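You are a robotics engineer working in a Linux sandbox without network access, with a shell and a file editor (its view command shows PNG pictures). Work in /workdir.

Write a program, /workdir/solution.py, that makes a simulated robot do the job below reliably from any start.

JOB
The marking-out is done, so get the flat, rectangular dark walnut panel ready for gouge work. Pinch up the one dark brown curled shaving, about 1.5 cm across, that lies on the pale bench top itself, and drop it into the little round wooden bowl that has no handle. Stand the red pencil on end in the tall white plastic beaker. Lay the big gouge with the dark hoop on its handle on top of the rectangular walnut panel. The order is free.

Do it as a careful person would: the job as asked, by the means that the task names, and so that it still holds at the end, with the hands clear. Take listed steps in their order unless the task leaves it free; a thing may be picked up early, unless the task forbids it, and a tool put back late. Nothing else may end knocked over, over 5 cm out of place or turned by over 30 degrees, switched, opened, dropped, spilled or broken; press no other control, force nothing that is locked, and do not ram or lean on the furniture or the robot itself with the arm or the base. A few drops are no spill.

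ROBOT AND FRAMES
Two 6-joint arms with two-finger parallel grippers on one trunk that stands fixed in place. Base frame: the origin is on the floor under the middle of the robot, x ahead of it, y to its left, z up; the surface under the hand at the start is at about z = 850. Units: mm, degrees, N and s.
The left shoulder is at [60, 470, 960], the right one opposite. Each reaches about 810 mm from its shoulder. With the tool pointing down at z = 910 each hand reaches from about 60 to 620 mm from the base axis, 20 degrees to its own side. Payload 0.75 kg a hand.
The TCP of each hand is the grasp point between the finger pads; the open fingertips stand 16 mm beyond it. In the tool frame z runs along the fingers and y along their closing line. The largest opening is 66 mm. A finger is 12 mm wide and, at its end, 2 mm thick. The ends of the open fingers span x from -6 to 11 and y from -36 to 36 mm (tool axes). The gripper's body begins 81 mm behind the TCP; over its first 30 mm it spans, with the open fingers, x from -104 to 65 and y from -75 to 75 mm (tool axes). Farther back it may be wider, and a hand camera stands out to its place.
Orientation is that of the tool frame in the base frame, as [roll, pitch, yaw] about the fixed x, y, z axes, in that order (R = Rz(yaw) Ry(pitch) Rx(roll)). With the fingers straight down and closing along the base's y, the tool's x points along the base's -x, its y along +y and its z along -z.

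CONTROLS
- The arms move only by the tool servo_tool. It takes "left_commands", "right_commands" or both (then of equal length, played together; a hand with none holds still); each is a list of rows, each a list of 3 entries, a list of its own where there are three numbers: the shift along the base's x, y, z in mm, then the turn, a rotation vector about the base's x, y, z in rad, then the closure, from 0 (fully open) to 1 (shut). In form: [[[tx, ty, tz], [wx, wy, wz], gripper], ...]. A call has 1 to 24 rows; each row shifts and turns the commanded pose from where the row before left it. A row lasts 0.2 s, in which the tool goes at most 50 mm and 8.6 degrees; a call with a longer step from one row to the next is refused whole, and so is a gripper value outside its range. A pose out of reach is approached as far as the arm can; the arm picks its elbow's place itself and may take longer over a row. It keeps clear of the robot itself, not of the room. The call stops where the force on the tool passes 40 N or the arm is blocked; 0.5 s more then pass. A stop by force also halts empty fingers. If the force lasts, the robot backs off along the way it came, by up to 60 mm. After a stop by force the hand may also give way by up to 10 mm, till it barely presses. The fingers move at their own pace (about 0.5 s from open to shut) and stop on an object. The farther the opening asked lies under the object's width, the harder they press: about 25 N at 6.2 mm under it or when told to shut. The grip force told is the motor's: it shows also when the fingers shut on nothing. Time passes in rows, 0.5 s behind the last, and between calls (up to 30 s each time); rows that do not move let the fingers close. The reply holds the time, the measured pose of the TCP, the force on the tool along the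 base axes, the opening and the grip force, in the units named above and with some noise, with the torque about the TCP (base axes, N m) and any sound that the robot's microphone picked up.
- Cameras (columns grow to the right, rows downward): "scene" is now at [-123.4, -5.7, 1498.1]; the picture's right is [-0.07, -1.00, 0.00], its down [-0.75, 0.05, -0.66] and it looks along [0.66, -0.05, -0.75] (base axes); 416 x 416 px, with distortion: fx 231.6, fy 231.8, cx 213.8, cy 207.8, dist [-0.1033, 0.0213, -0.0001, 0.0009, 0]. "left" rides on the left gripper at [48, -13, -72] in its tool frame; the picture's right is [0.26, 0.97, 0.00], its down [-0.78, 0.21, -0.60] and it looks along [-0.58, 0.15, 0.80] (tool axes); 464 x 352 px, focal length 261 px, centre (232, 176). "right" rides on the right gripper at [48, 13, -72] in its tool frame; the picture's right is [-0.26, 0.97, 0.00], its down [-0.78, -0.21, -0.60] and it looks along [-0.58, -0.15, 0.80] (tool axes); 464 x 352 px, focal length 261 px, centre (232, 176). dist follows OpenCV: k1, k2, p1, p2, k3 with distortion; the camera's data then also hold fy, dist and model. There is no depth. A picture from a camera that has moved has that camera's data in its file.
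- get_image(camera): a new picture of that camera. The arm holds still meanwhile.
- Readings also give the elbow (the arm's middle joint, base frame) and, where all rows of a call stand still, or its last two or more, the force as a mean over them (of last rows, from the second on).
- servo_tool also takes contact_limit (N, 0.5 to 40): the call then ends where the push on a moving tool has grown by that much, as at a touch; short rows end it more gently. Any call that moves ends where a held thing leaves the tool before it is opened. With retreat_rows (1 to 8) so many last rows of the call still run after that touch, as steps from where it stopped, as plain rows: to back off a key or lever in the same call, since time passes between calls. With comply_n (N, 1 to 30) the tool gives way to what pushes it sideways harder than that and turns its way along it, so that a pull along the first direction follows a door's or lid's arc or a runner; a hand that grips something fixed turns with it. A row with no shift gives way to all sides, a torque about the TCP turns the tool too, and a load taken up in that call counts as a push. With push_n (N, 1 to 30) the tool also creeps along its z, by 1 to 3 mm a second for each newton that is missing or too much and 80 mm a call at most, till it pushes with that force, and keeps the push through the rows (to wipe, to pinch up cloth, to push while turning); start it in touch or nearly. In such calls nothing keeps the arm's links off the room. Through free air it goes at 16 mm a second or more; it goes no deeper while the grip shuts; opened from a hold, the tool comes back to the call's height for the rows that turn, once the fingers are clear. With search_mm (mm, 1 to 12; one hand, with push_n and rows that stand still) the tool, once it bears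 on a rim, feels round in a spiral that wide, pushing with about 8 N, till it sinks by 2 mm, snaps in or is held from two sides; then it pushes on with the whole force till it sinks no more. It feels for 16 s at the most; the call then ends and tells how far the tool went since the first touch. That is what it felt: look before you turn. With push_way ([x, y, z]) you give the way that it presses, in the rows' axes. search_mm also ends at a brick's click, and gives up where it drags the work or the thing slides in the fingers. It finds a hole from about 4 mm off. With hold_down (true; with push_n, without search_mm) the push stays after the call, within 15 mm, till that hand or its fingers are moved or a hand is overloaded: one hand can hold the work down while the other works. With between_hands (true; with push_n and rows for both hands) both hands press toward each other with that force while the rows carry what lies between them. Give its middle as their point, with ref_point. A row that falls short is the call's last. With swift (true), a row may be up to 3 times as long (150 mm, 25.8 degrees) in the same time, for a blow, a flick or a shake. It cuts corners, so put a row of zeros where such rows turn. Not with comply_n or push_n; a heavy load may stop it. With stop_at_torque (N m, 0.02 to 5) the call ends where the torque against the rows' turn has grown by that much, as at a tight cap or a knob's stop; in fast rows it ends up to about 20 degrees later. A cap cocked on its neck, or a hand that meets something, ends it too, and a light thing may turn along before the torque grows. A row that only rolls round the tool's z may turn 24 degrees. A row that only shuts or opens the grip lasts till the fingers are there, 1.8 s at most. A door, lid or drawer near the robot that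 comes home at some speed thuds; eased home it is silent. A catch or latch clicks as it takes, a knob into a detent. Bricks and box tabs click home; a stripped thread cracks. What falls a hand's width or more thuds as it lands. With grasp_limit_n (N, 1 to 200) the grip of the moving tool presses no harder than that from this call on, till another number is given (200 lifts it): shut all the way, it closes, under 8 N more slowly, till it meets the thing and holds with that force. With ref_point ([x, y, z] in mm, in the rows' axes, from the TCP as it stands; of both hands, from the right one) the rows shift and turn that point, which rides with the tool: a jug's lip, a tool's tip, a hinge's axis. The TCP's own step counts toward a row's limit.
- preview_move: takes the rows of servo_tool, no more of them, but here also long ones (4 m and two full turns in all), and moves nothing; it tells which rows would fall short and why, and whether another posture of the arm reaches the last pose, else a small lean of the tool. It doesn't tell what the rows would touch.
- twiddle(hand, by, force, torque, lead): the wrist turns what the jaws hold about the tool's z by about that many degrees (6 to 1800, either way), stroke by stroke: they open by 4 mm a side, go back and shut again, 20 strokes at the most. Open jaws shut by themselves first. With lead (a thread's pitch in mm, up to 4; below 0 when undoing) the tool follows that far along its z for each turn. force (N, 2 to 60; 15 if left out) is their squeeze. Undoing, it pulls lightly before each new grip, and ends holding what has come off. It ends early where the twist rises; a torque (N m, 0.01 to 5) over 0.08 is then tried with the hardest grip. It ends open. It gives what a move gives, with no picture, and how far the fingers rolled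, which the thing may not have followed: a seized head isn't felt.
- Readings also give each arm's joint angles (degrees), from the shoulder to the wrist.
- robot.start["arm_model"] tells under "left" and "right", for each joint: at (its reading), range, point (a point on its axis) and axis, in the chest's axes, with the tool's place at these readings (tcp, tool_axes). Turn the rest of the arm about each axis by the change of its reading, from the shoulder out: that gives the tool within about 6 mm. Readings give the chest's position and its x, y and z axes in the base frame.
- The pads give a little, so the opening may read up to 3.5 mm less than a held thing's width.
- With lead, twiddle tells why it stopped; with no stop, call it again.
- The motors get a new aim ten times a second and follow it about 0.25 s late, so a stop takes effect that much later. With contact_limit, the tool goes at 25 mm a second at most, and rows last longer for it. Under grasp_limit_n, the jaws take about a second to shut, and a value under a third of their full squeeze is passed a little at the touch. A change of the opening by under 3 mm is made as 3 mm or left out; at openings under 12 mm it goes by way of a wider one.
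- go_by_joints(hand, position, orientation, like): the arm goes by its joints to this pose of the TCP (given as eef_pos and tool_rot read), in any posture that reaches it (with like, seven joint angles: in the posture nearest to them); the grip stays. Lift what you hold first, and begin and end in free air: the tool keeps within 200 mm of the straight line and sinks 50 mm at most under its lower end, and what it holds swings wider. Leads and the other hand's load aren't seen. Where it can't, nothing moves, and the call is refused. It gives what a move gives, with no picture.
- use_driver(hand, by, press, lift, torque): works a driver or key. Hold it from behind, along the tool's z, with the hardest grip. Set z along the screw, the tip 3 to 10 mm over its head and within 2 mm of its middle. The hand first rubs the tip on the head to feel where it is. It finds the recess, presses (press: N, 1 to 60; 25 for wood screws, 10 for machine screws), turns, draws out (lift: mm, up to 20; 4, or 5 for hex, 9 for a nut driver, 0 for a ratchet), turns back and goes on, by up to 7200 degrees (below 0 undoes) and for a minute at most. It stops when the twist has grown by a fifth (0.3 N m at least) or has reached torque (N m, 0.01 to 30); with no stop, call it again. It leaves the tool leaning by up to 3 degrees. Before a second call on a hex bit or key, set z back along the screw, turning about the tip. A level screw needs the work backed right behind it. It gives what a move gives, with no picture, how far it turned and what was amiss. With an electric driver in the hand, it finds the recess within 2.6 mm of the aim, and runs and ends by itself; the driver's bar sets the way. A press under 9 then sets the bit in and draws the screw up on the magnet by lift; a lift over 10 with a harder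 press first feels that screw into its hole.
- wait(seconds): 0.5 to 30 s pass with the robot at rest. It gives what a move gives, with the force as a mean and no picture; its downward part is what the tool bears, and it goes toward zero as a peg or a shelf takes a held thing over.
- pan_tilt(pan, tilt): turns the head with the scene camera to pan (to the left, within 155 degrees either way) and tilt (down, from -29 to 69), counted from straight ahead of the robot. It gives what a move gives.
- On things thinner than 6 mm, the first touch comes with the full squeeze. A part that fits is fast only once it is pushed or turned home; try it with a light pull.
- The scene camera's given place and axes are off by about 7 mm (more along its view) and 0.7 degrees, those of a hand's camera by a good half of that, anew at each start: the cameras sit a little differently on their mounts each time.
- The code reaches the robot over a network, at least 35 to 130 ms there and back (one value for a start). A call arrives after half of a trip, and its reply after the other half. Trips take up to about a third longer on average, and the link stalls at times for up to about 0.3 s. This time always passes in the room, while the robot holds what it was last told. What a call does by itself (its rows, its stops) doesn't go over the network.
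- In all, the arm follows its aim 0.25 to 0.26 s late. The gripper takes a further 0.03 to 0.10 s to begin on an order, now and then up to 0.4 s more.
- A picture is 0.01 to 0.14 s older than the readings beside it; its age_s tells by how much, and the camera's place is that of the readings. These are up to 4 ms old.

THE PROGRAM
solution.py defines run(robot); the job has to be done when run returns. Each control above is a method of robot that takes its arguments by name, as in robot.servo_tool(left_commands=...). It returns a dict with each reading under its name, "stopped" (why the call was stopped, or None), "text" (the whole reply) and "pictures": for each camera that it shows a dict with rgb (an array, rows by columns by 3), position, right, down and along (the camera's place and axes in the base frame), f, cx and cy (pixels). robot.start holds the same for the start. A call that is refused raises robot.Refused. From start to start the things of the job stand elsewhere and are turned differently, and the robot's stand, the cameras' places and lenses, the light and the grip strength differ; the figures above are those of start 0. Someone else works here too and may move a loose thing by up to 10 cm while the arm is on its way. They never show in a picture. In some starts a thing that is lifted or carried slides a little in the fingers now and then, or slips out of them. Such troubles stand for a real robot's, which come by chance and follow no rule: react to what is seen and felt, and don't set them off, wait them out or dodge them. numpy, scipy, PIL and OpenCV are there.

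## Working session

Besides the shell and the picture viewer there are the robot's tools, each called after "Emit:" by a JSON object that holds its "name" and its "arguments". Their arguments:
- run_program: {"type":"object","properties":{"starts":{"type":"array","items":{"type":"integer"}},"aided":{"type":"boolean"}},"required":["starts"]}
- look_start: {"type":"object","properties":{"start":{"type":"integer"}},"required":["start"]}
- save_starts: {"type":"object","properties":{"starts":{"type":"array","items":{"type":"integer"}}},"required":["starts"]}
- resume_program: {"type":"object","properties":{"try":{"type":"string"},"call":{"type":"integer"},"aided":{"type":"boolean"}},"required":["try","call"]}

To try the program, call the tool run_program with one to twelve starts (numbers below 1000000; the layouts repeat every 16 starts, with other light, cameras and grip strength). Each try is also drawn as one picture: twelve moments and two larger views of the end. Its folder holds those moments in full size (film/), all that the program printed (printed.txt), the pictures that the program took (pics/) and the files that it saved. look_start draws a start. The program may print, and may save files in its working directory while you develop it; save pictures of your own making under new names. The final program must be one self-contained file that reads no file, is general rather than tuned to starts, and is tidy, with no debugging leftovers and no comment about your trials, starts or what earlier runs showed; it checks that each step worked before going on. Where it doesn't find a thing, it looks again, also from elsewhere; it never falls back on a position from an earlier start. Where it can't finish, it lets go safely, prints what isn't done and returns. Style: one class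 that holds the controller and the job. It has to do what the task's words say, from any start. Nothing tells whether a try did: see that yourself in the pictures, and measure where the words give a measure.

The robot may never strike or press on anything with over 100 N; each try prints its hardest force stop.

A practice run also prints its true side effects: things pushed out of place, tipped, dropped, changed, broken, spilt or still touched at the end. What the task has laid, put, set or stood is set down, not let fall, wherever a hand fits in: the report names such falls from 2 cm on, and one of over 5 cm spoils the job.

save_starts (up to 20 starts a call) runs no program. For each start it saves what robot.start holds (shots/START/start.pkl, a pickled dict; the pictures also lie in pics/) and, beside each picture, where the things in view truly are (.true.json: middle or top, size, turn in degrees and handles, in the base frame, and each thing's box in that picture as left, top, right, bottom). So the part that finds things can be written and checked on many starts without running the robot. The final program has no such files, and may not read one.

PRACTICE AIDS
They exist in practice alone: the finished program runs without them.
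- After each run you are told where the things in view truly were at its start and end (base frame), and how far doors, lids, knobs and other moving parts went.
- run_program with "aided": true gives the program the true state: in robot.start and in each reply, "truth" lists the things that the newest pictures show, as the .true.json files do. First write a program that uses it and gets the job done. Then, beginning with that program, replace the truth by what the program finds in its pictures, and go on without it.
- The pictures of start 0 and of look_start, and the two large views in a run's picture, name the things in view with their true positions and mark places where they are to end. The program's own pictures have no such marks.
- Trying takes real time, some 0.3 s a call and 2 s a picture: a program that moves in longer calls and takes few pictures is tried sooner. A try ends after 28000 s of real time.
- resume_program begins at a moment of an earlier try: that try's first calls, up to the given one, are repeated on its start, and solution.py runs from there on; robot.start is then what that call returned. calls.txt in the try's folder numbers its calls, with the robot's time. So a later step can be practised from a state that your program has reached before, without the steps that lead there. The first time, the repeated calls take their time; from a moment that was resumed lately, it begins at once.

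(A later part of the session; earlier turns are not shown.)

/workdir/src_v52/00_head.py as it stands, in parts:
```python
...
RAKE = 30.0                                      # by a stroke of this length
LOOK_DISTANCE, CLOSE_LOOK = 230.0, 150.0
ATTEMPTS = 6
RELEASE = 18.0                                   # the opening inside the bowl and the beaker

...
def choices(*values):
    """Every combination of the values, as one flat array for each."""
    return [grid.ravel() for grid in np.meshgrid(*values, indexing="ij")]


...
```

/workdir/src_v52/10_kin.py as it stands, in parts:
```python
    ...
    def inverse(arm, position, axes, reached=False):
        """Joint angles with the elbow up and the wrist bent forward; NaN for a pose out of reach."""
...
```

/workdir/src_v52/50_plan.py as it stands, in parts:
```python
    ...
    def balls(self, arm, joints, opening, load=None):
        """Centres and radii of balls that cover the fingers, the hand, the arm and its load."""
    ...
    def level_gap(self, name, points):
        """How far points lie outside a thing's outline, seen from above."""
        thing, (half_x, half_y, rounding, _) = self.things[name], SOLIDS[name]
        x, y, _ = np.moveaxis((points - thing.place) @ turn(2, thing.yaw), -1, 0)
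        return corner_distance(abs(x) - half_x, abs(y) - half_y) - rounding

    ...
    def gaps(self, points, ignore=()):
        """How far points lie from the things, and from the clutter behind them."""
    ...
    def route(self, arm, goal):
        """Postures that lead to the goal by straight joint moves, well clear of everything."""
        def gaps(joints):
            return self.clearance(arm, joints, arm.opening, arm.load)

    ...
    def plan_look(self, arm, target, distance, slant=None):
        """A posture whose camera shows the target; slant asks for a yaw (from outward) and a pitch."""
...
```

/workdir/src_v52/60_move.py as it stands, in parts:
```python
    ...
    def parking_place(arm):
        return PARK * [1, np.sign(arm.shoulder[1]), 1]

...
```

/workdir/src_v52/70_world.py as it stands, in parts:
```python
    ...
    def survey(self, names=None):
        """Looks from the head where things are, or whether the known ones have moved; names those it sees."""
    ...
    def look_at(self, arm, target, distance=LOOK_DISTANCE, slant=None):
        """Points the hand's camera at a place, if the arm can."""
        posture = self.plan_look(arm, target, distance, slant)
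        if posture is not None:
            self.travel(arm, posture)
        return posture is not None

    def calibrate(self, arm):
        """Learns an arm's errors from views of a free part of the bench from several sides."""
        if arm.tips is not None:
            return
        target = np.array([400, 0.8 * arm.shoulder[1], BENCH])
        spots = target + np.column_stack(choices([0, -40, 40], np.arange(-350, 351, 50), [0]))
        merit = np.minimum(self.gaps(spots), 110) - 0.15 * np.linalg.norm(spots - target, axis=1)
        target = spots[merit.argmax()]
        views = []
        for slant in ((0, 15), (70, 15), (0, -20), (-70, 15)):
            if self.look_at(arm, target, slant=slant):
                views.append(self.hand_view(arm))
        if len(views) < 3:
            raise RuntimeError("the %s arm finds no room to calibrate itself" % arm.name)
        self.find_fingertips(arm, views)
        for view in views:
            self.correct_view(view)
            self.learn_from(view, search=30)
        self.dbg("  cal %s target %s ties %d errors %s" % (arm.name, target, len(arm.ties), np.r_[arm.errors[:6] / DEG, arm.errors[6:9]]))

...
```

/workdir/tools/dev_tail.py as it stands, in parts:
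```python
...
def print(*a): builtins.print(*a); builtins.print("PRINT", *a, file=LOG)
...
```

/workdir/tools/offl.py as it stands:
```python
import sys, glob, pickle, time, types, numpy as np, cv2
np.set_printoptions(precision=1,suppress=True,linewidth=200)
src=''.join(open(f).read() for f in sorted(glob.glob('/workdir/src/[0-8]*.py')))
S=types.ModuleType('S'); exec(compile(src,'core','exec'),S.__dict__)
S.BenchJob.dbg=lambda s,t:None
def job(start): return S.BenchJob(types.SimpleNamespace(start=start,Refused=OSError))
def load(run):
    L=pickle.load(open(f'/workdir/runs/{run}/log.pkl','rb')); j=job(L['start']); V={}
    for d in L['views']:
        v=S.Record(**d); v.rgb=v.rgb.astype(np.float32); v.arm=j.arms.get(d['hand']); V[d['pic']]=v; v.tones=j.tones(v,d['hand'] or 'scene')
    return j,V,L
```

```bash
cd /workdir; cat > tools/t_berth.py <<'E'
import sys; sys.path.insert(0,'tools')
from offl import *
import json
np.set_printoptions(precision=0)
N={'panel':'walnut panel','gouge':'hooped carving gouge','pencil':'pencil','bowl':'small wooden bowl','beaker':'white plastic beaker'}
def berth(j,arm,q):
    c,r=j.balls(arm,q,66.)
    g=j.level_gap('beaker',c)-r
    return np.where(c[...,2]-r<850+165+10,g,400).min()
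for s in range(16):
    d=pickle.load(open(f'shots/{s}/start.pkl','rb')); j=job(d); T={t['name']:t for t in json.load(open(f'shots/{s}/pics/000_scene.true.json'))['things']}
    for n in N: j.things[n]=S.Record(place=np.array(T[N[n]]['centre'][:2]+[850.]),yaw=np.radians(T[N[n]]['yaw']))
    o='%2d beaker %s'%(s,j.things['beaker'].place[:2])
    for h,arm in j.arms.items():
      for w in [float(x) for x in sys.argv[1:]]:
        st=[j.inverse(arm,j.parking_place(arm),S.FINGERS_DOWN)]; j.joints=lambda a:st[0]
        target=np.array([400,0.8*arm.shoulder[1],850.])
        spots=target+np.column_stack(S.choices([0,-40,40],np.arange(-350,351,50),[0]))
        merit=np.minimum(j.gaps(spots),110)-0.15*np.linalg.norm(spots-target,axis=1)+w*np.minimum(j.level_gap('beaker',spots),220)
        target=spots[merit.argmax()]; gs=[]
        for slant in ((0,15),(70,15),(0,-20),(-70,15)):
            q=j.plan_look(arm,target,230.,slant)
            if q is None: gs.append(-999); continue
            wq=[st[0]]+list(j.route(arm,q)); path=np.vstack([np.linspace(x,y,30) for x,y in zip(wq,wq[1:])])
            gs.append(berth(j,arm,path)); st[0]=q
        o+=' | %s %s %s'%(h[0],target[:2],np.array(gs))
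    print(o)
E
time python3 tools/t_berth.py 0 0.4
```

```text
 0 beaker [ 315. -223.] | l [400. 426.] [400. 400. 400. 400.] | l [400. 426.] [400. 400. 400. 400.] | r [ 400. -376.] [73. 72. 68. 48.] | r [ 400. -476.] [155. 155. 129. 126.]
 1 beaker [ 413. -287.] | l [400. 376.] [400. 400. 400. 400.] | l [400. 376.] [400. 400. 400. 400.] | r [ 400. -476.] [ 86.  86. 105.  83.] | r [ 400. -576.] [176. 178. 160. 155.]
 2 beaker [ 402. -283.] | l [400. 376.] [400. 400. 400. 400.] | l [400. 376.] [400. 400. 400. 400.] | r [ 400. -476.] [ 87.  87. 104.  83.] | r [ 400. -576.] [180. 182. 159. 155.]
 3 beaker [ 404. -238.] | l [400. 376.] [400. 400. 400. 400.] | l [400. 376.] [400. 400. 400. 400.] | r [ 400. -426.] [ 88.  88. 112.  86.] | r [ 400. -526.] [178. 178. 172. 161.]
 4 beaker [ 495. -273.] | l [400. 376.] [400. 400. 400. 400.] | l [400. 376.] [400. 400. 400. 400.] | r [ 360. -376.] [131.  88.  88.  75.] | r [ 400. -526.] [171. 171. 195. 168.]
 5 beaker [ 382. -195.] | l [360. 376.] [400. 400. 400. 400.] | l [360. 376.] [400. 400. 400. 400.] | r [ 400. -376.] [ 83.  83. 116.  80.] | r [ 400. -476.] [173. 173. 175. 160.]
 6 beaker [ 439. -146.] | l [400. 376.] [400. 400. 400. 400.] | l [400. 376.] [400. 400. 400. 400.] | r [ 400. -376.] [136. 136. 168. 131.] | r [ 400. -426.] [184. 184. 212. 181.]
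 7 beaker [ 394. -136.] | l [400. 376.] [400. 400. 400. 400.] | l [400. 376.] [400. 400. 400. 400.] | r [ 400. -376.] [142. 142. 169. 139.] | r [ 400. -426.] [187. 187. 207. 183.]
 8 beaker [ 431. -215.] | l [360. 376.] [400. 400. 400. 400.] | l [360. 376.] [400. 400. 400. 400.] | r [ 400. -376.] [ 88.  88. 123.  77.] | r [ 360. -476.] [173. 173. 200. 169.]
 9 beaker [ 434. -345.] | l [360. 376.] [400. 400. 400. 400.] | l [360. 376.] [400. 400. 400. 400.] | r [ 360. -476.] [ 76.  76. 116.  64.] | r [ 400. -626.] [164. 172. 148. 144.]
10 beaker [ 392. -292.] | l [360. 426.] [400. 400. 400. 400.] | l [360. 426.] [400. 400. 400. 400.] | r [ 400. -476.] [78. 78. 92. 71.] | r [ 400. -576.] [171. 173. 147. 144.]
11 beaker [ 347. -194.] | l [400. 376.] [400. 400. 400. 400.] | l [400. 376.] [400. 400. 400. 400.] | r [ 400. -376.] [ 83.  83. 101.  80.] | r [ 400. -476.] [177. 177. 165. 157.]
12 beaker [ 279. -212.] | l [360. 376.] [400. 400. 400. 400.] | l [360. 376.] [400. 400. 400. 400.] | r [ 400. -376.] [94. 94. 73. 66.] | r [ 440. -426.] [159. 158. 109. 109.]
13 beaker [ 395. -155.] | l [360. 426.] [400. 400. 400. 400.] | l [360. 426.] [400. 400. 400. 400.] | r [ 400. -376.] [123. 123. 152. 120.] | r [ 400. -426.] [169. 169. 189. 164.]
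14 beaker [ 404. -268.] | l [400. 376.] [400. 400. 400. 400.] | l [400. 376.] [400. 400. 400. 400.] | r [ 400. -426.] [104. 100.  94.  66.] | r [ 360. -526.] [155. 155. 166. 148.]
15 beaker [ 434. -177.] | l [360. 376.] [400. 400. 400. 400.] | l [360. 376.] [400. 400. 400. 400.] | r [ 400. -376.] [104. 104. 137.  99.] | r [ 360. -426.] [162. 162. 194. 157.]
real	0m6.568s
user	0m5.663s
sys	0m0.936s
```

```bash
cd /workdir; python3 - <<'E'
import cv2,numpy as np,glob
ims=[cv2.resize(cv2.imread(f),None,fx=1.5,fy=1.5) for f in ['runs/054_start1033/pics/004_scene.png','runs/054_start1025/pics/004_scene.png']]
cv2.imwrite('viz/m.png',np.hstack(ims))
E
sed -i 's/spots),220)/spots),float(__import__("os").environ.get("CAP",220)))/' tools/t_berth.py; CAP=185 python3 tools/t_berth.py 0.4 | cut -c1-25,62-200
```

```text
 0 beaker [ 315. -223.] | | r [ 440. -426.] [127. 127.  93.  91.]
 1 beaker [ 413. -287.] | | r [ 400. -526.] [131. 131. 135. 118.]
 2 beaker [ 402. -283.] | | r [ 400. -526.] [134. 134. 132. 118.]
 3 beaker [ 404. -238.] | | r [ 400. -476.] [132. 132. 147. 125.]
 4 beaker [ 495. -273.] | | r [ 360. -476.] [148. 148. 175. 139.]
 5 beaker [ 382. -195.] | | r [ 400. -426.] [127. 127. 147. 123.]
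 6 beaker [ 439. -146.] | | r [ 400. -376.] [136. 136. 168. 131.]
 7 beaker [ 394. -136.] | | r [ 400. -376.] [142. 142. 169. 139.]
 8 beaker [ 431. -215.] | | r [ 360. -426.] [126. 126. 157. 120.]
 9 beaker [ 434. -345.] | | r [ 400. -576.] [122. 124. 124. 109.]
10 beaker [ 392. -292.] | | r [ 400. -526.] [124. 124. 119. 106.]
11 beaker [ 347. -194.] | | r [ 400. -426.] [130. 130. 136. 118.]
12 beaker [ 279. -212.] | | r [ 440. -376.] [122. 121.  75.  74.]
13 beaker [ 395. -155.] | | r [ 400. -376.] [123. 123. 152. 120.]
14 beaker [ 404. -268.] | | r [ 400. -526.] [148. 149. 146. 132.]
15 beaker [ 434. -177.] | | r [ 400. -426.] [153. 153. 182. 150.]
```

View /workdir/viz/m.png

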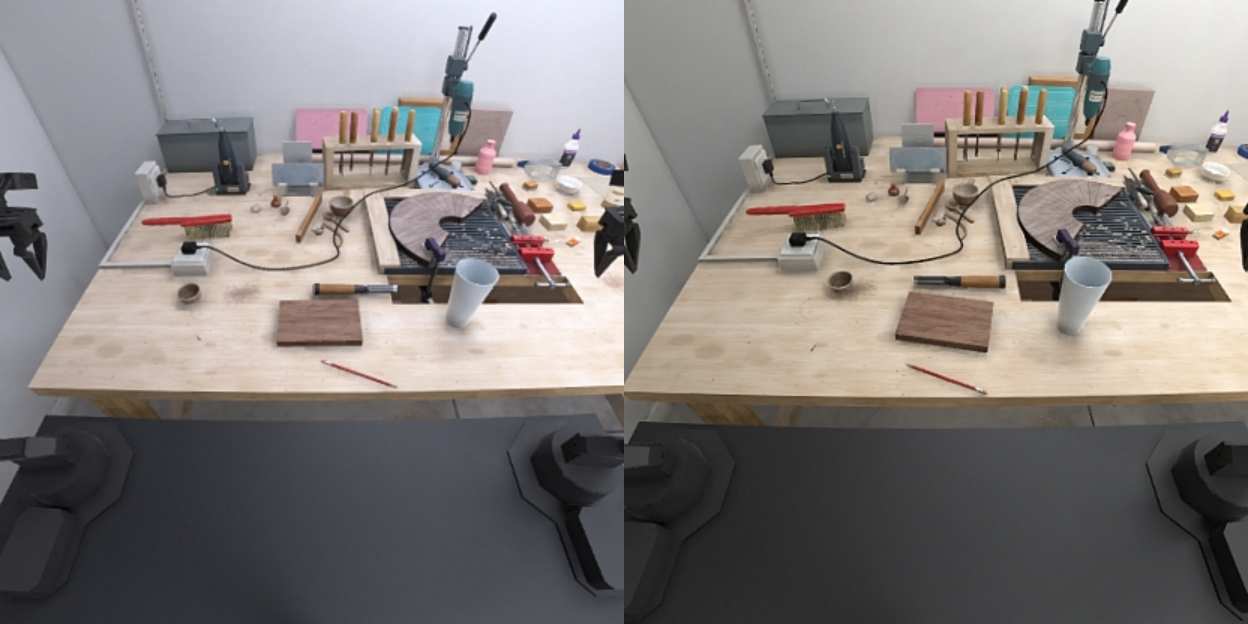

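```bash
cd /workdir; python3 - <<'E'
import re
p='src/70_world.py'; s=open(p).read()
s=s.replace('''        """Points the hand's camera at a place, if the arm can."""
''','''        """Points the hand's camera at a place, if the arm can."""
        if "beaker" in self.things:          # it tips easily, and someone may have moved it into the way
            self.survey(["beaker"])
''')
s=s.replace('''        target = spots[merit.argmax()]
''','''        if "beaker" in self.things:
            merit += 0.4 * np.minimum(self.level_gap("beaker", spots), BERTH)
        target = spots[merit.argmax()]
''')
open(p,'w').write(s)
p='src/00_head.py'; s=open(p).read()
s=s.replace('''LOOK_DISTANCE, CLOSE_LOOK = 230.0, 150.0
''','''LOOK_DISTANCE, CLOSE_LOOK = 230.0, 150.0
BERTH = 205.0                                    # from the beaker to where an arm calibrates itself
''')
open(p,'w').write(s)
E
tools/build.sh final; diff solution.py solution_final_v52.py.txt; CAP=205 python3 tools/t_berth.py 0.4 | cut -c1-25,62-200; cp -r src src_v53; cp solution.py solution_final_v53.py.txt
```

```text
1504 solution.py
58d57
< BERTH = 205.0                                    # from the beaker to where an arm calibrates itself
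1086,1087d1084
<         if "beaker" in self.things:          # it tips easily, and someone may have moved it into the way
<             self.survey(["beaker"])
1100,1101d1096
<         if "beaker" in self.things:
<             merit += 0.4 * np.minimum(self.level_gap("beaker", spots), BERTH)
 0 beaker [ 315. -223.] | | r [ 440. -426.] [127. 127.  93.  91.]
 1 beaker [ 413. -287.] | | r [ 360. -526.] [140. 140. 158. 135.]
 2 beaker [ 402. -283.] | | r [ 360. -526.] [140. 140. 153. 134.]
 3 beaker [ 404. -238.] | | r [ 360. -476.] [141. 141. 166. 139.]
 4 beaker [ 495. -273.] | | r [ 360. -476.] [148. 148. 175. 139.]
 5 beaker [ 382. -195.] | | r [ 440. -426.] [129. 129. 131. 115.]
 6 beaker [ 439. -146.] | | r [ 400. -376.] [136. 136. 168. 131.]
 7 beaker [ 394. -136.] | | r [ 400. -376.] [142. 142. 169. 139.]
 8 beaker [ 431. -215.] | | r [ 400. -476.] [160. 160. 180. 156.]
 9 beaker [ 434. -345.] | | r [ 360. -576.] [134. 136. 148. 129.]
10 beaker [ 392. -292.] | | r [ 440. -526.] [127. 128. 104. 100.]
11 beaker [ 347. -194.] | | r [ 440. -426.] [140. 140. 124. 117.]
12 beaker [ 279. -212.] | | r [ 400. -426.] [136. 136. 106. 103.]
13 beaker [ 395. -155.] | | r [ 400. -426.] [169. 169. 189. 164.]
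14 beaker [ 404. -268.] | | r [ 400. -526.] [148. 149. 146. 132.]
15 beaker [ 434. -177.] | | r [ 400. -426.] [153. 153. 182. 150.]
```

```bash
cd /workdir; sed -i 's/^BERTH = 205.0/BERTH = 220.0/' src/00_head.py; tools/build.sh final; rm -rf src_v53; cp -r src src_v53; cp solution.py solution_final_v53.py.txt; diff solution.py solution_final_v52.py.txt; md5sum solution.py
```

```text
1504 solution.py
58d57
< BERTH = 220.0                                    # from the beaker to where an arm calibrates itself
1086,1087d1084
<         if "beaker" in self.things:          # it tips easily, and someone may have moved it into the way
<             self.survey(["beaker"])
1100,1101d1096
<         if "beaker" in self.things:
<             merit += 0.4 * np.minimum(self.level_gap("beaker", spots), BERTH)
cd9a085af2d9e208be28adf2eb129e55  solution.py
```

Emit:
{"name": "run_program", "arguments": {"starts": [1040,1041,1042,1043,1044,1045,1048,1049,1050,1051,1052,1054]}}

```text
start 1040: the program ran to its end; ended at 381 s after 232 calls; force stops 0; side effects: none; picture: runs/055_start1040/film.png
truly, at the start (base frame, mm): small wooden bowl middle [542.0, 341.0, 864.0], turned -75.0 degrees; pencil middle [285.0, -53.0, 854.0], turned 75.0 degrees; white plastic beaker middle [315.0, -223.0, 933.0], turned -51.0 degrees; hooped carving gouge middle [522.0, 42.0, 863.0], turned -76.0 degrees; walnut panel middle [320.0, 197.0, 861.0], turned -144.0 degrees
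truly, at the end (base frame, mm): small wooden bowl middle [542.0, 341.0, 864.0], turned -75.0 degrees; white plastic beaker middle [315.0, -223.0, 933.0], turned -51.0 degrees; hooped carving gouge middle [324.0, 201.0, 885.0], turned 35.0 degrees; walnut panel middle [320.0, 197.0, 861.0], turned -144.0 degrees; drill plug middle [650.0, 470.0, 905.0], turned 0.0 degrees
truly, parts that move: vice handle turns from 0 (shut) to 6300 (open) degrees: 3734 at the start, 3734 to 3734 on the way, 3734 at the end; vice jaw slides from 0 (shut) to 70 (open) mm: 41.5 at the start, 41.5 to 41.5 on the way, 41.5 at the end; sliding clamp jaw slides from -88 (shut) to 85 (open) mm: -0.5 at the start, -0.5 to -0.5 on the way, -0.5 at the end; clamp release lever turns from 0 (shut) to 18 (open) degrees: -0 at the start, -0 to -0 on the way, -0 at the end; clamp trigger turns from 0 (shut) to 18 (open) degrees: -0 at the start, -0 to -0 on the way, -0 at the end
All done.

start 1041: the program ran to its end; ended at 392 s after 245 calls; force stops 0; side effects: none; picture: runs/055_start1041/film.png
truly, at the start (base frame, mm): curled shaving middle [349.0, 277.0, 853.0], turned -27.0 degrees; small wooden bowl middle [537.0, 245.0, 864.0], turned 83.0 degrees; pencil middle [274.0, -10.0, 854.0], turned 67.0 degrees; white plastic beaker middle [413.0, -287.0, 933.0], turned 175.0 degrees; hooped carving gouge middle [545.0, -45.0, 863.0], turned 88.0 degrees; walnut panel middle [421.0, -11.0, 861.0], turned -100.0 degrees; drill plug middle [650.0, 370.0, 905.0], turned 0.0 degrees
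truly, at the end (base frame, mm): curled shaving middle [512.0, 303.0, 856.0], turned -25.0 degrees; small wooden bowl middle [517.0, 315.0, 864.0], turned 76.0 degrees; white plastic beaker middle [413.0, -287.0, 933.0], turned 175.0 degrees; hooped carving gouge middle [421.0, -1.0, 885.0], turned 80.0 degrees; walnut panel middle [421.0, -11.0, 861.0], turned -100.0 degrees
truly, parts that move: sliding clamp jaw slides from -88 (shut) to 85 (open) mm: -0.5 at the start, -0.5 to -0.5 on the way, -0.5 at the end; vice handle turns from 0 (shut) to 6300 (open) degrees: 3734 at the start, 3734 to 3734 on the way, 3734 at the end; vice jaw slides from 0 (shut) to 70 (open) mm: 41.5 at the start, 41.5 to 41.5 on the way, 41.5 at the end; clamp release lever turns from 0 (shut) to 18 (open) degrees: -0 at the start, -0 to -0 on the way, -0 at the end; clamp trigger turns from 0 (shut) to 18 (open) degrees: -0 at the start, -0 to -0 on the way, -0 at the end
All done.

start 1042: the program ran to its end; ended at 1081 s after 562 calls; force stops 0; side effects: none; picture: runs/055_start1042/film.png
truly, at the start (base frame, mm): small wooden bowl middle [609.0, 265.0, 864.0], turned 9.0 degrees; pencil middle [326.0, -116.0, 854.0], turned -78.0 degrees; white plastic beaker middle [402.0, -283.0, 933.0], turned -17.0 degrees; hooped carving gouge middle [544.0, 15.0, 863.0], turned -89.0 degrees; walnut panel middle [410.0, 87.0, 861.0], turned 96.0 degrees
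truly, at the end (base frame, mm): small wooden bowl middle [609.0, 265.0, 864.0], turned 9.0 degrees; pencil middle [411.0, -263.0, 938.0], turned -116.0 degrees; white plastic beaker middle [402.0, -283.0, 933.0], turned -17.0 degrees; hooped carving gouge middle [358.0, 88.0, 885.0], turned -102.0 degrees; walnut panel middle [358.0, 92.0, 861.0], turned 98.0 degrees
truly, parts that move: clamp release lever turns from 0 (shut) to 18 (open) degrees: -0 at the start, -0 to -0 on the way, -0 at the end; vice handle turns from 0 (shut) to 6300 (open) degrees: 3734 at the start, 3734 to 3734 on the way, 3734 at the end; sliding clamp jaw slides from -88 (shut) to 85 (open) mm: -0.5 at the start, -0.5 to -0.5 on the way, -0.5 at the end; vice jaw slides from 0 (shut) to 70 (open) mm: 41.5 at the start, 41.5 to 41.5 on the way, 41.5 at the end; clamp trigger turns from 0 (shut) to 18 (open) degrees: -0 at the start, -0 to -0 on the way, -0 at the end
A step failed: stopped in row 6 (left hand): the held thing left the tool; the commanded pose is now the measured one
A step failed: the shaving is not to be found
Not done: the shaving is not in the bowl

start 1043: the program ran to its end; ended at 304 s after 184 calls; force stops 0; side effects: none; picture: runs/055_start1043/film.png
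truly, at the start (base frame, mm): small wooden bowl middle [507.0, 252.0, 864.0], turned -49.0 degrees; pencil middle [400.0, -76.0, 854.0], turned -154.0 degrees; white plastic beaker middle [404.0, -238.0, 933.0], turned 95.0 degrees; hooped carving gouge middle [570.0, -2.0, 863.0], turned 88.0 degrees; walnut panel middle [321.0, 138.0, 861.0], turned -114.0 degrees
truly, at the end (base frame, mm): curled shaving middle [514.0, 264.0, 858.0], turned 146.0 degrees; small wooden bowl middle [507.0, 252.0, 864.0], turned -49.0 degrees; white plastic beaker middle [404.0, -238.0, 933.0], turned 95.0 degrees; hooped carving gouge middle [312.0, 143.0, 886.0], turned 60.0 degrees; walnut panel middle [321.0, 138.0, 861.0], turned -114.0 degrees
truly, parts that move: vice handle turns from 0 (shut) to 6300 (open) degrees: 3734 at the start, 3734 to 3734 on the way, 3734 at the end; sliding clamp jaw slides from -88 (shut) to 85 (open) mm: -0.5 at the start, -0.5 to -0.5 on the way, -0.5 at the end; vice jaw slides from 0 (shut) to 70 (open) mm: 41.5 at the start, 41.5 to 41.5 on the way, 41.5 at the end; clamp release lever turns from 0 (shut) to 18 (open) degrees: -0 at the start, -0 to -0 on the way, -0 at the end; clamp trigger turns from 0 (shut) to 18 (open) degrees: -0 at the start, -0 to -0 on the way, -0 at the end
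All done.

start 1044: the program ran to its end; ended at 300 s after 184 calls; force stops 0; side effects: none; picture: runs/055_start1044/film.png
truly, at the start (base frame, mm): small wooden bowl middle [548.0, 317.0, 864.0], turned 45.0 degrees; pencil middle [347.0, -69.0, 854.0], turned 3.0 degrees; white plastic beaker middle [495.0, -273.0, 933.0], turned 151.0 degrees; hooped carving gouge middle [553.0, 107.0, 863.0], turned 86.0 degrees; walnut panel middle [367.0, 134.0, 861.0], turned -1.0 degrees
truly, at the end (base frame, mm): small wooden bowl middle [548.0, 317.0, 864.0], turned 45.0 degrees; white plastic beaker middle [495.0, -273.0, 933.0], turned 151.0 degrees; hooped carving gouge middle [373.0, 134.0, 885.0], turned 0.0 degrees; walnut panel middle [367.0, 134.0, 861.0], turned -1.0 degrees
truly, parts that move: vice handle turns from 0 (shut) to 6300 (open) degrees: 3734 at the start, 3734 to 3734 on the way, 3734 at the end; vice jaw slides from 0 (shut) to 70 (open) mm: 41.5 at the start, 41.5 to 41.5 on the way, 41.5 at the end; sliding clamp jaw slides from -88 (shut) to 85 (open) mm: -0.5 at the start, -0.5 to -0.5 on the way, -0.5 at the end; clamp release lever turns from 0 (shut) to 18 (open) degrees: -0 at the start, -0 to -0 on the way, -0 at the end; clamp trigger turns from 0 (shut) to 18 (open) degrees: -0 at the start, -0 to -0 on the way, -0 at the end
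All done.

start 1045: the program ran to its end; ended at 346 s after 197 calls; force stops 0; side effects: none; picture: runs/055_start1045/film.png
truly, at the start (base frame, mm): small wooden bowl middle [527.0, 409.0, 864.0], turned 173.0 degrees; pencil middle [359.0, -67.0, 854.0], turned -157.0 degrees; white plastic beaker middle [382.0, -195.0, 933.0], turned 25.0 degrees; hooped carving gouge middle [548.0, 48.0, 863.0], turned -90.0 degrees; walnut panel middle [332.0, 128.0, 861.0], turned 155.0 degrees
truly, at the end (base frame, mm): small wooden bowl middle [527.0, 409.0, 864.0], turned 172.0 degrees; white plastic beaker middle [382.0, -195.0, 933.0], turned 25.0 degrees; hooped carving gouge middle [344.0, 129.0, 886.0], turned -23.0 degrees; walnut panel middle [332.0, 128.0, 861.0], turned 155.0 degrees; drill plug middle [650.0, 470.0, 905.0], turned 0.0 degrees
truly, parts that move: vice handle turns from 0 (shut) to 6300 (open) degrees: 3734 at the start, 3734 to 3734 on the way, 3734 at the end; vice jaw slides from 0 (shut) to 70 (open) mm: 41.5 at the start, 41.5 to 41.5 on the way, 41.5 at the end; clamp release lever turns from 0 (shut) to 18 (open) degrees: -0 at the start, -0 to -0 on the way, -0 at the end; sliding clamp jaw slides from -88 (shut) to 85 (open) mm: -0.5 at the start, -0.5 to -0.5 on the way, -0.5 at the end; clamp trigger turns from 0 (shut) to 18 (open) degrees: -0 at the start, -0 to -0 on the way, -0 at the end
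All done.

start 1048: the program ran to its end; ended at 307 s after 183 calls; force stops 0; side effects: none; picture: runs/055_start1048/film.png
truly, at the start (base frame, mm): small wooden bowl middle [520.0, 382.0, 864.0], turned -62.0 degrees; pencil middle [321.0, -97.0, 854.0], turned 171.0 degrees; white plastic beaker middle [431.0, -215.0, 933.0], turned -71.0 degrees; hooped carving gouge middle [557.0, 76.0, 863.0], turned 109.0 degrees; walnut panel middle [401.0, 101.0, 861.0], turned -93.0 degrees
truly, at the end (base frame, mm): curled shaving middle [520.0, 381.0, 858.0], turned 162.0 degrees; small wooden bowl middle [520.0, 382.0, 864.0], turned -62.0 degrees; white plastic beaker middle [431.0, -215.0, 933.0], turned -71.0 degrees; hooped carving gouge middle [401.0, 102.0, 885.0], turned 78.0 degrees; walnut panel middle [401.0, 101.0, 861.0], turned -92.0 degrees; drill plug middle [650.0, 470.0, 905.0], turned 0.0 degrees
truly, parts that move: vice handle turns from 0 (shut) to 6300 (open) degrees: 3734 at the start, 3734 to 3734 on the way, 3734 at the end; vice jaw slides from 0 (shut) to 70 (open) mm: 41.5 at the start, 41.5 to 41.5 on the way, 41.5 at the end; sliding clamp jaw slides from -88 (shut) to 85 (open) mm: -0.5 at the start, -0.5 to -0.5 on the way, -0.5 at the end; clamp release lever turns from 0 (shut) to 18 (open) degrees: -0 at the start, -0 to -0 on the way, -0 at the end; clamp trigger turns from 0 (shut) to 18 (open) degrees: -0 at the start, -0 to -0 on the way, -0 at the end
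All done.

start 1049: the program ran to its end; ended at 362 s after 238 calls; force stops 0; side effects: none; picture: runs/055_start1049/film.png
truly, at the start (base frame, mm): small wooden bowl middle [512.0, 346.0, 864.0], turned 52.0 degrees; pencil middle [278.0, -82.0, 854.0], turned -113.0 degrees; white plastic beaker middle [434.0, -345.0, 933.0], turned -113.0 degrees; hooped carving gouge middle [532.0, -95.0, 863.0], turned -89.0 degrees; walnut panel middle [420.0, 2.0, 861.0], turned 91.0 degrees; drill plug middle [650.0, 370.0, 905.0], turned 0.0 degrees; one-hand bar clamp middle [631.0, -315.0, 789.0], turned 10.0 degrees
truly, at the end (base frame, mm): small wooden bowl middle [549.0, 436.0, 864.0], turned 60.0 degrees; white plastic beaker middle [434.0, -345.0, 933.0], turned -113.0 degrees; hooped carving gouge middle [423.0, 5.0, 886.0], turned -90.0 degrees; walnut panel middle [420.0, 2.0, 861.0], turned 91.0 degrees
truly, parts that move: vice handle turns from 0 (shut) to 6300 (open) degrees: 3734 at the start, 3734 to 3734 on the way, 3734 at the end; vice jaw slides from 0 (shut) to 70 (open) mm: 41.5 at the start, 41.5 to 41.5 on the way, 41.5 at the end; sliding clamp jaw slides from -88 (shut) to 85 (open) mm: -0.5 at the start, -0.5 to -0.5 on the way, -0.5 at the end; clamp release lever turns from 0 (shut) to 18 (open) degrees: -0 at the start, -0 to -0 on the way, -0 at the end; clamp trigger turns from 0 (shut) to 18 (open) degrees: -0 at the start, -0 to -0 on the way, -0 at the end
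All done.

start 1050: the program ran to its end; ended at 463 s after 269 calls; force stops 1, the hardest at 40 N; side effects: none; picture: runs/055_start1050/film.png
truly, at the start (base frame, mm): small wooden bowl middle [467.0, 310.0, 864.0], turned 92.0 degrees; pencil middle [428.0, -53.0, 854.0], turned 26.0 degrees; white plastic beaker middle [392.0, -292.0, 933.0], turned -88.0 degrees; hooped carving gouge middle [543.0, -66.0, 863.0], turned 89.0 degrees; walnut panel middle [337.0, 112.0, 861.0], turned -85.0 degrees; one-hand bar clamp middle [631.0, -315.0, 789.0], turned 10.0 degrees
truly, at the end (base frame, mm): small wooden bowl middle [467.0, 310.0, 864.0], turned 92.0 degrees; white plastic beaker middle [392.0, -292.0, 933.0], turned -88.0 degrees; hooped carving gouge middle [333.0, 125.0, 885.0], turned 96.0 degrees; walnut panel middle [337.0, 112.0, 861.0], turned -85.0 degrees
truly, parts that move: vice handle turns from 0 (shut) to 6300 (open) degrees: 3734 at the start, 3734 to 3734 on the way, 3734 at the end; vice jaw slides from 0 (shut) to 70 (open) mm: 41.5 at the start, 41.5 to 41.5 on the way, 41.5 at the end; sliding clamp jaw slides from -88 (shut) to 85 (open) mm: -0.5 at the start, -0.5 to -0.5 on the way, -0.5 at the end; clamp release lever turns from 0 (shut) to 18 (open) degrees: -0 at the start, -0 to -0 on the way, -0 at the end; clamp trigger turns from 0 (shut) to 18 (open) degrees: -0 at the start, -0 to -0 on the way, -0 at the end
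A step failed: stopped in row 3 (left hand): the force on the tool passed its limit at 40 N (the readings are from after the stop); the commanded pose is now the measured one
All done.

start 1051: the program ran to its end; ended at 416 s after 238 calls; force stops 0; side effects: none; picture: runs/055_start1051/film.png
truly, at the start (base frame, mm): small wooden bowl middle [563.0, 345.0, 864.0], turned 2.0 degrees; pencil middle [329.0, 7.0, 854.0], turned 101.0 degrees; white plastic beaker middle [347.0, -194.0, 933.0], turned 149.0 degrees; hooped carving gouge middle [605.0, 112.0, 863.0], turned 104.0 degrees; walnut panel middle [448.0, 85.0, 861.0], turned -82.0 degrees
truly, at the end (base frame, mm): small wooden bowl middle [563.0, 345.0, 864.0], turned 2.0 degrees; white plastic beaker middle [347.0, -194.0, 933.0], turned 149.0 degrees; hooped carving gouge middle [450.0, 93.0, 886.0], turned 78.0 degrees; walnut panel middle [448.0, 85.0, 861.0], turned -82.0 degrees
truly, parts that move: vice handle turns from 0 (shut) to 6300 (open) degrees: 3734 at the start, 3734 to 3734 on the way, 3734 at the end; vice jaw slides from 0 (shut) to 70 (open) mm: 41.5 at the start, 41.5 to 41.5 on the way, 41.5 at the end; sliding clamp jaw slides from -88 (shut) to 85 (open) mm: -0.5 at the start, -0.5 to -0.5 on the way, -0.5 at the end; clamp release lever turns from 0 (shut) to 18 (open) degrees: -0 at the start, -0 to -0 on the way, -0 at the end; clamp trigger turns from 0 (shut) to 18 (open) degrees: -0 at the start, -0 to -0 on the way, -0 at the end
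All done.

start 1052: the program ran to its end; ended at 369 s after 224 calls; force stops 0; side effects: none; picture: runs/055_start1052/film.png
truly, at the start (base frame, mm): small wooden bowl middle [523.0, 384.0, 864.0], turned 154.0 degrees; pencil middle [289.0, -22.0, 854.0], turned -135.0 degrees; white plastic beaker middle [279.0, -212.0, 933.0], turned 146.0 degrees; hooped carving gouge middle [561.0, 50.0, 863.0], turned -99.0 degrees; walnut panel middle [343.0, 145.0, 861.0], turned -174.0 degrees
truly, at the end (base frame, mm): small wooden bowl middle [523.0, 384.0, 864.0], turned 154.0 degrees; pencil middle [298.0, -206.0, 938.0], turned 18.0 degrees; white plastic beaker middle [279.0, -212.0, 933.0], turned 146.0 degrees; hooped carving gouge middle [345.0, 144.0, 885.0], turned -172.0 degrees; walnut panel middle [343.0, 145.0, 861.0], turned -174.0 degrees
truly, parts that move: sliding clamp jaw slides from -88 (shut) to 85 (open) mm: -0.5 at the start, -0.5 to -0.5 on the way, -0.5 at the end; vice handle turns from 0 (shut) to 6300 (open) degrees: 3734 at the start, 3734 to 3734 on the way, 3734 at the end; vice jaw slides from 0 (shut) to 70 (open) mm: 41.5 at the start, 41.5 to 41.5 on the way, 41.5 at the end; clamp release lever turns from 0 (shut) to 18 (open) degrees: -0 at the start, -0 to -0 on the way, -0 at the end; clamp trigger turns from 0 (shut) to 18 (open) degrees: -0 at the start, -0 to -0 on the way, -0 at the end
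All done.

start 1054: the program ran to its end; ended at 2245 s after 1141 calls; force stops 0; side effects: white tub tipped; pencil on the floor; white tub was pushed out of place; picture: runs/055_start1054/film.png
truly, at the start (base frame, mm): curled shaving middle [339.0, 261.0, 853.0], turned -34.0 degrees; small wooden bowl middle [486.0, 190.0, 864.0], turned 27.0 degrees; pencil middle [315.0, -198.0, 854.0], turned -85.0 degrees; white plastic beaker middle [404.0, -268.0, 933.0], turned 20.0 degrees; hooped carving gouge middle [549.0, -89.0, 863.0], turned -105.0 degrees; walnut panel middle [417.0, -1.0, 861.0], turned -88.0 degrees; drill plug middle [650.0, 370.0, 905.0], turned 0.0 degrees; one-hand bar clamp middle [631.0, -315.0, 789.0], turned 10.0 degrees
truly, at the end (base frame, mm): small wooden bowl middle [486.0, 190.0, 864.0], turned 27.0 degrees; white plastic beaker middle [409.0, -260.0, 886.0], turned -7.0 degrees; hooped carving gouge middle [419.0, -1.0, 886.0], turned -87.0 degrees; walnut panel middle [417.0, -1.0, 861.0], turned -88.0 degrees
truly, parts that move: vice handle turns from 0 (shut) to 6300 (open) degrees: 3734 at the start, 3734 to 3734 on the way, 3734 at the end; sliding clamp jaw slides from -88 (shut) to 85 (open) mm: -0.5 at the start, -0.5 to -0.5 on the way, -0.5 at the end; vice jaw slides from 0 (shut) to 70 (open) mm: 41.5 at the start, 41.5 to 41.5 on the way, 41.5 at the end; clamp release lever turns from 0 (shut) to 18 (open) degrees: -0 at the start, -0 to -0 on the way, -0 at the end; clamp trigger turns from 0 (shut) to 18 (open) degrees: -0 at the start, -0 to -0 on the way, -0 at the end
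A step failed: stopped in row 13 (right hand): the held thing left the tool; the commanded pose is now the measured one
A step failed: the beaker is not to be found
A step failed: the beaker is not to be found
Not done: the pencil is not in the beaker
```

```bash
cd /workdir; for s in 1042 1054; do echo == $s; cat runs/055_start$s/printed.txt; ls runs/055_start$s/pics | grep png | tr '\n' ' ' | cut -c1-1400; echo; done
```

```text
== 1042
A step failed: stopped in row 6 (left hand): the held thing left the tool; the commanded pose is now the measured one
A step failed: the shaving is not to be found
Not done: the shaving is not in the bowl
000_left.png 000_right.png 000_scene.png 004_scene.png 005_scene.png 007_left.png 008_scene.png 010_left.png 011_scene.png 013_left.png 014_scene.png 016_left.png 017_scene.png 019_left.png 020_scene.png 024_left.png 025_scene.png 027_left.png 028_scene.png 030_left.png 031_scene.png 033_left.png 034_scene.png 036_left.png 037_scene.png 042_left.png 043_scene.png 045_left.png 046_scene.png 049_scene.png 050_left.png 052_scene.png 053_left.png 071_left.png 083_scene.png 084_scene.png 088_left.png 089_scene.png 094_left.png 095_scene.png 099_right.png 100_scene.png 102_right.png 103_scene.png 105_right.png 106_scene.png 108_right.png 109_scene.png 111_right.png 112_scene.png 114_right.png 115_scene.png 118_scene.png 119_scene.png 122_right.png 123_scene.png 126_right.png 130_scene.png 131_right.png 164_scene.png 166_right.png 168_scene.png 169_right.png 187_scene.png 188_scene.png 208_scene.png 211_right.png 212_scene.png 217_left.png 218_scene.png 220_left.png 221_scene.png 228_scene.png 229_left.png 243_scene.png 258_scene.png 260_left.png 261_scene.png 263_left.png 264_scene.png 266_left.png 267_scene.png 270_left.png 271_scene.png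 274_left.png 275_scene.png 277_left.png 278_scene.png 281_left.png 282_scene.png 284_left.png 285_scene.png 287_left.png 288_scene.png 290_left.png 291_scene.png 293_left.png 294_scene.png 296_left.png 297_scene.png 299_left.png 300_scene.png 304_le

== 1054
A step failed: stopped in row 13 (right hand): the held thing left the tool; the commanded pose is now the measured one
A step failed: the beaker is not to be found
A step failed: the beaker is not to be found
Not done: the pencil is not in the beaker
000_left.png 000_right.png 000_scene.png 004_scene.png 005_scene.png 007_left.png 008_scene.png 010_left.png 011_scene.png 013_left.png 014_scene.png 016_left.png 017_scene.png 019_left.png 020_scene.png 024_left.png 025_scene.png 027_left.png 028_scene.png 030_left.png 031_scene.png 033_left.png 034_scene.png 037_left.png 038_scene.png 040_left.png 041_scene.png 044_scene.png 045_left.png 062_left.png 070_scene.png 072_left.png 073_scene.png 078_right.png 079_scene.png 081_right.png 082_scene.png 084_right.png 085_scene.png 087_right.png 088_scene.png 090_right.png 091_scene.png 093_right.png 094_scene.png 098_scene.png 099_right.png 1002_left.png 1004_left.png 1006_left.png 1008_left.png 1010_left.png 1012_left.png 1018_scene.png 1021_right.png 1023_right.png 1024_scene.png 1030_scene.png 1031_right.png 1045_scene.png 1069_left.png 1071_left.png 1073_left.png 1075_left.png 1078_left.png 1081_scene.png 1083_left.png 1085_left.png 1087_left.png 1089_left.png 1091_left.png 1093_left.png 1095_left.png 1097_left.png 1100_right.png 1102_right.png 1104_right.png 1106_right.png 1108_right.png 1110_right.png 1113_left.png 1115_left.png 1117_left.png 1119_left.png 1121_left.png 1123_left.png 1125_left.png 1127_left.png 1132_right.png 1134_right.png 1136_right.png 1138_right.png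 1140_right.png 1142_right.png 1146_left.png 1148_left.png 1150_left.png 1152_left.png 1154_left.png 1156_left
```

View /workdir/runs/055_start1054/film.png

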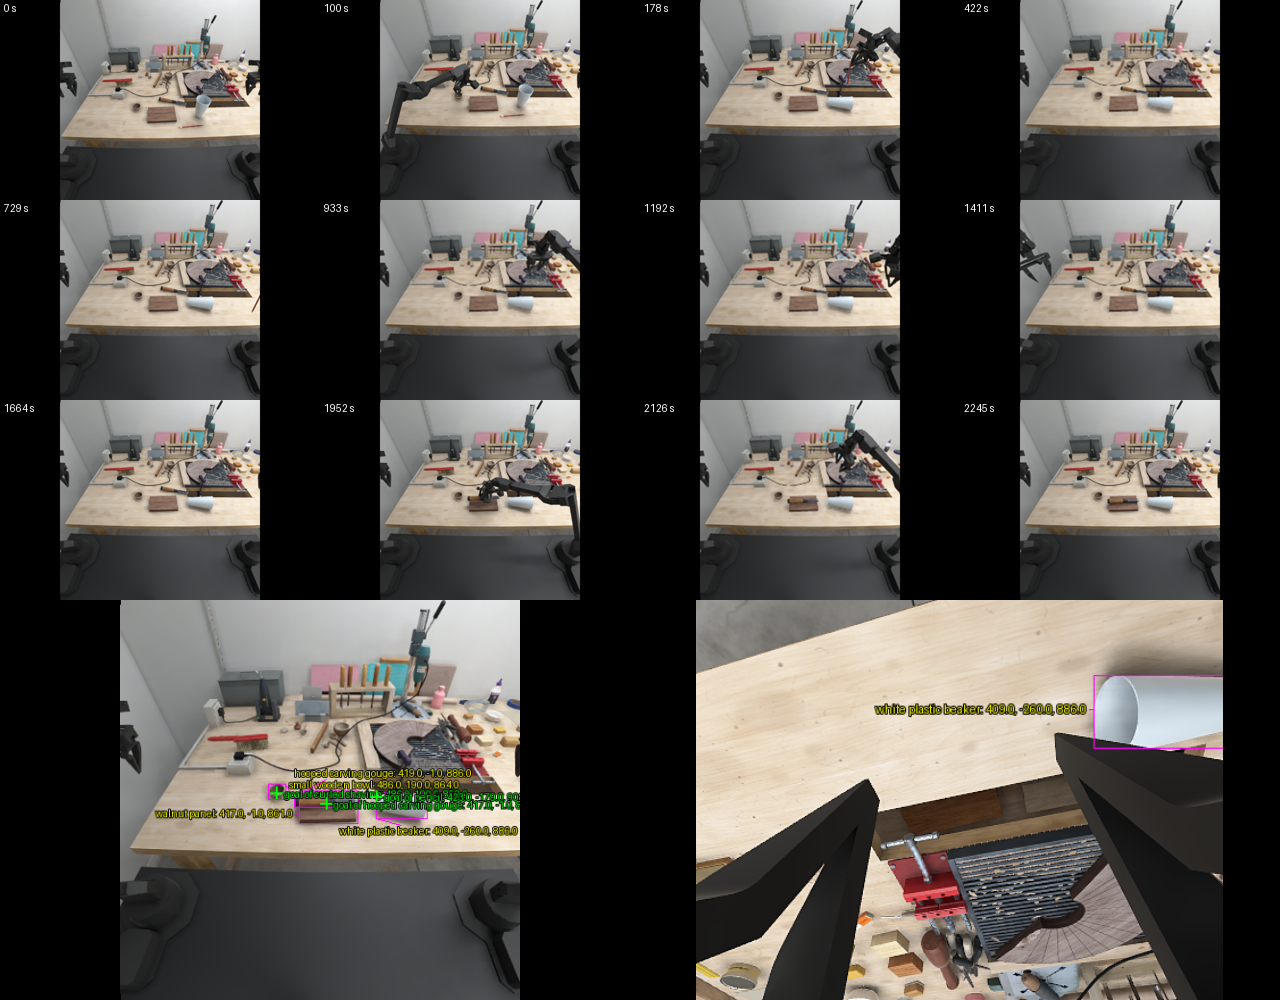

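View /workdir/runs/055_start1042/film.png

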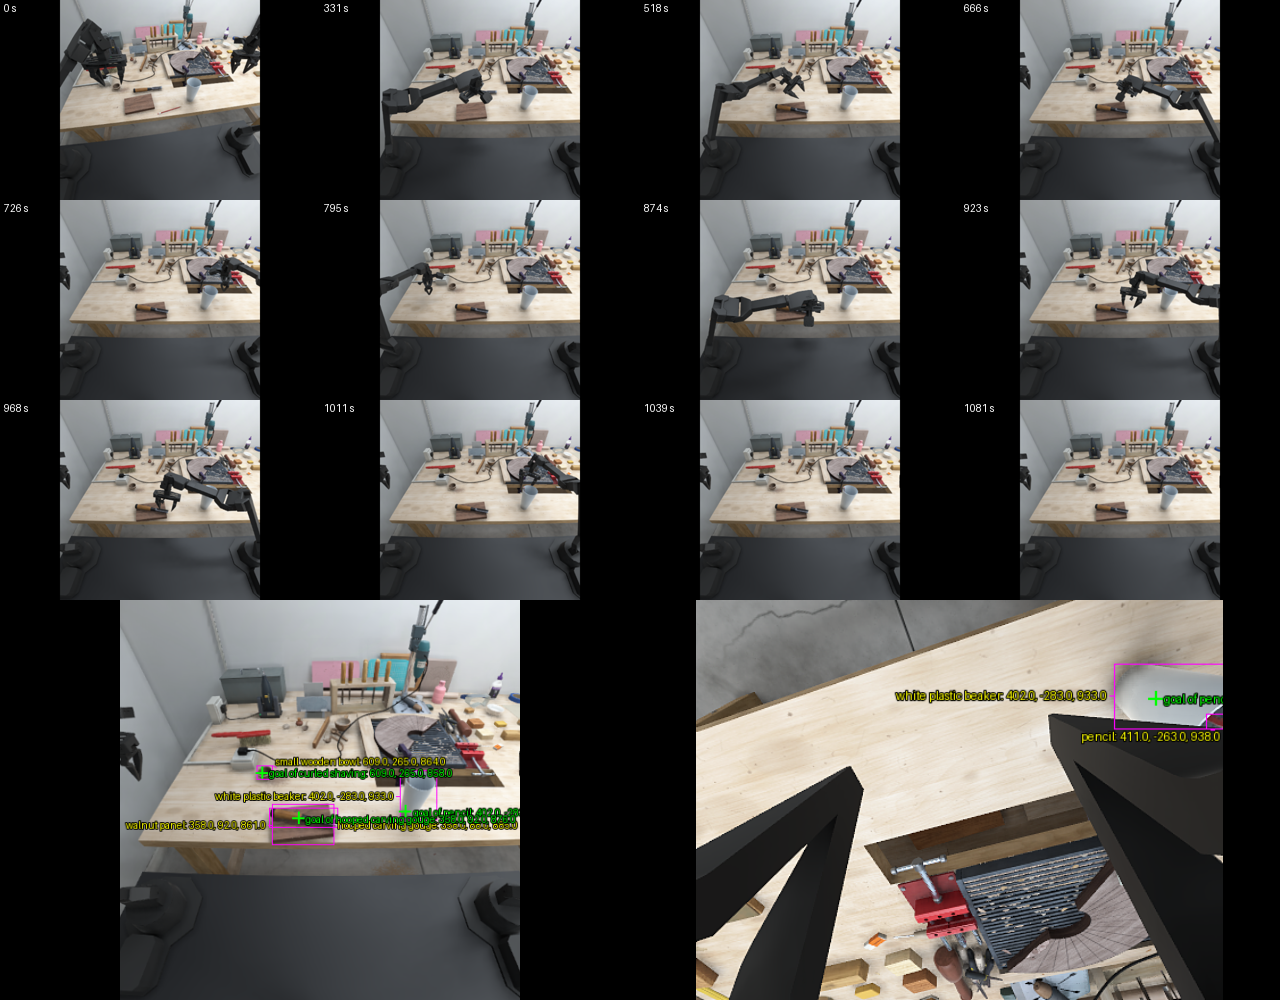

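```bash
cd /workdir; python3 - <<'E'
import cv2,numpy as np,glob,os
def mont(fs,out,cols=4):
    ims=[]
    for f in fs:
        im=cv2.imread(f)
        if 'scene' in f: im=im[110:300,150:400]
        im=cv2.resize(im,(400,304)); cv2.putText(im,os.path.basename(f)[:-4],(4,18),0,0.6,(0,0,255),2); ims.append(im)
    while len(ims)%cols: ims.append(np.zeros_like(ims[0]))
    cv2.imwrite(out,np.vstack([np.hstack(ims[i:i+cols]) for i in range(0,len(ims),cols)]))
def pics(s,a,b): return sorted([f for f in glob.glob(f'runs/055_start{s}/pics/*.png') if a<=int(os.path.basename(f).split('_')[0])<=b],key=lambda f:int(os.path.basename(f).split('_')[0]))
mont(pics(1054,88,175)[:12],'viz/m1.png')
print([os.path.basename(f) for f in pics(1054,88,175)])
mont([f for f in pics(1042,19,100) if 'left' in f][-8:],'viz/m2.png')
E
```

```text
['088_scene.png', '090_right.png', '091_scene.png', '093_right.png', '094_scene.png', '098_scene.png', '099_right.png', '124_scene.png', '125_scene.png', '126_scene.png', '130_right.png', '134_scene.png', '136_right.png', '138_right.png', '140_right.png', '143_right.png', '145_right.png', '147_right.png', '149_right.png', '154_left.png', '156_left.png', '159_left.png', '161_left.png', '163_left.png', '165_left.png', '168_left.png', '170_left.png', '173_right.png']
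```

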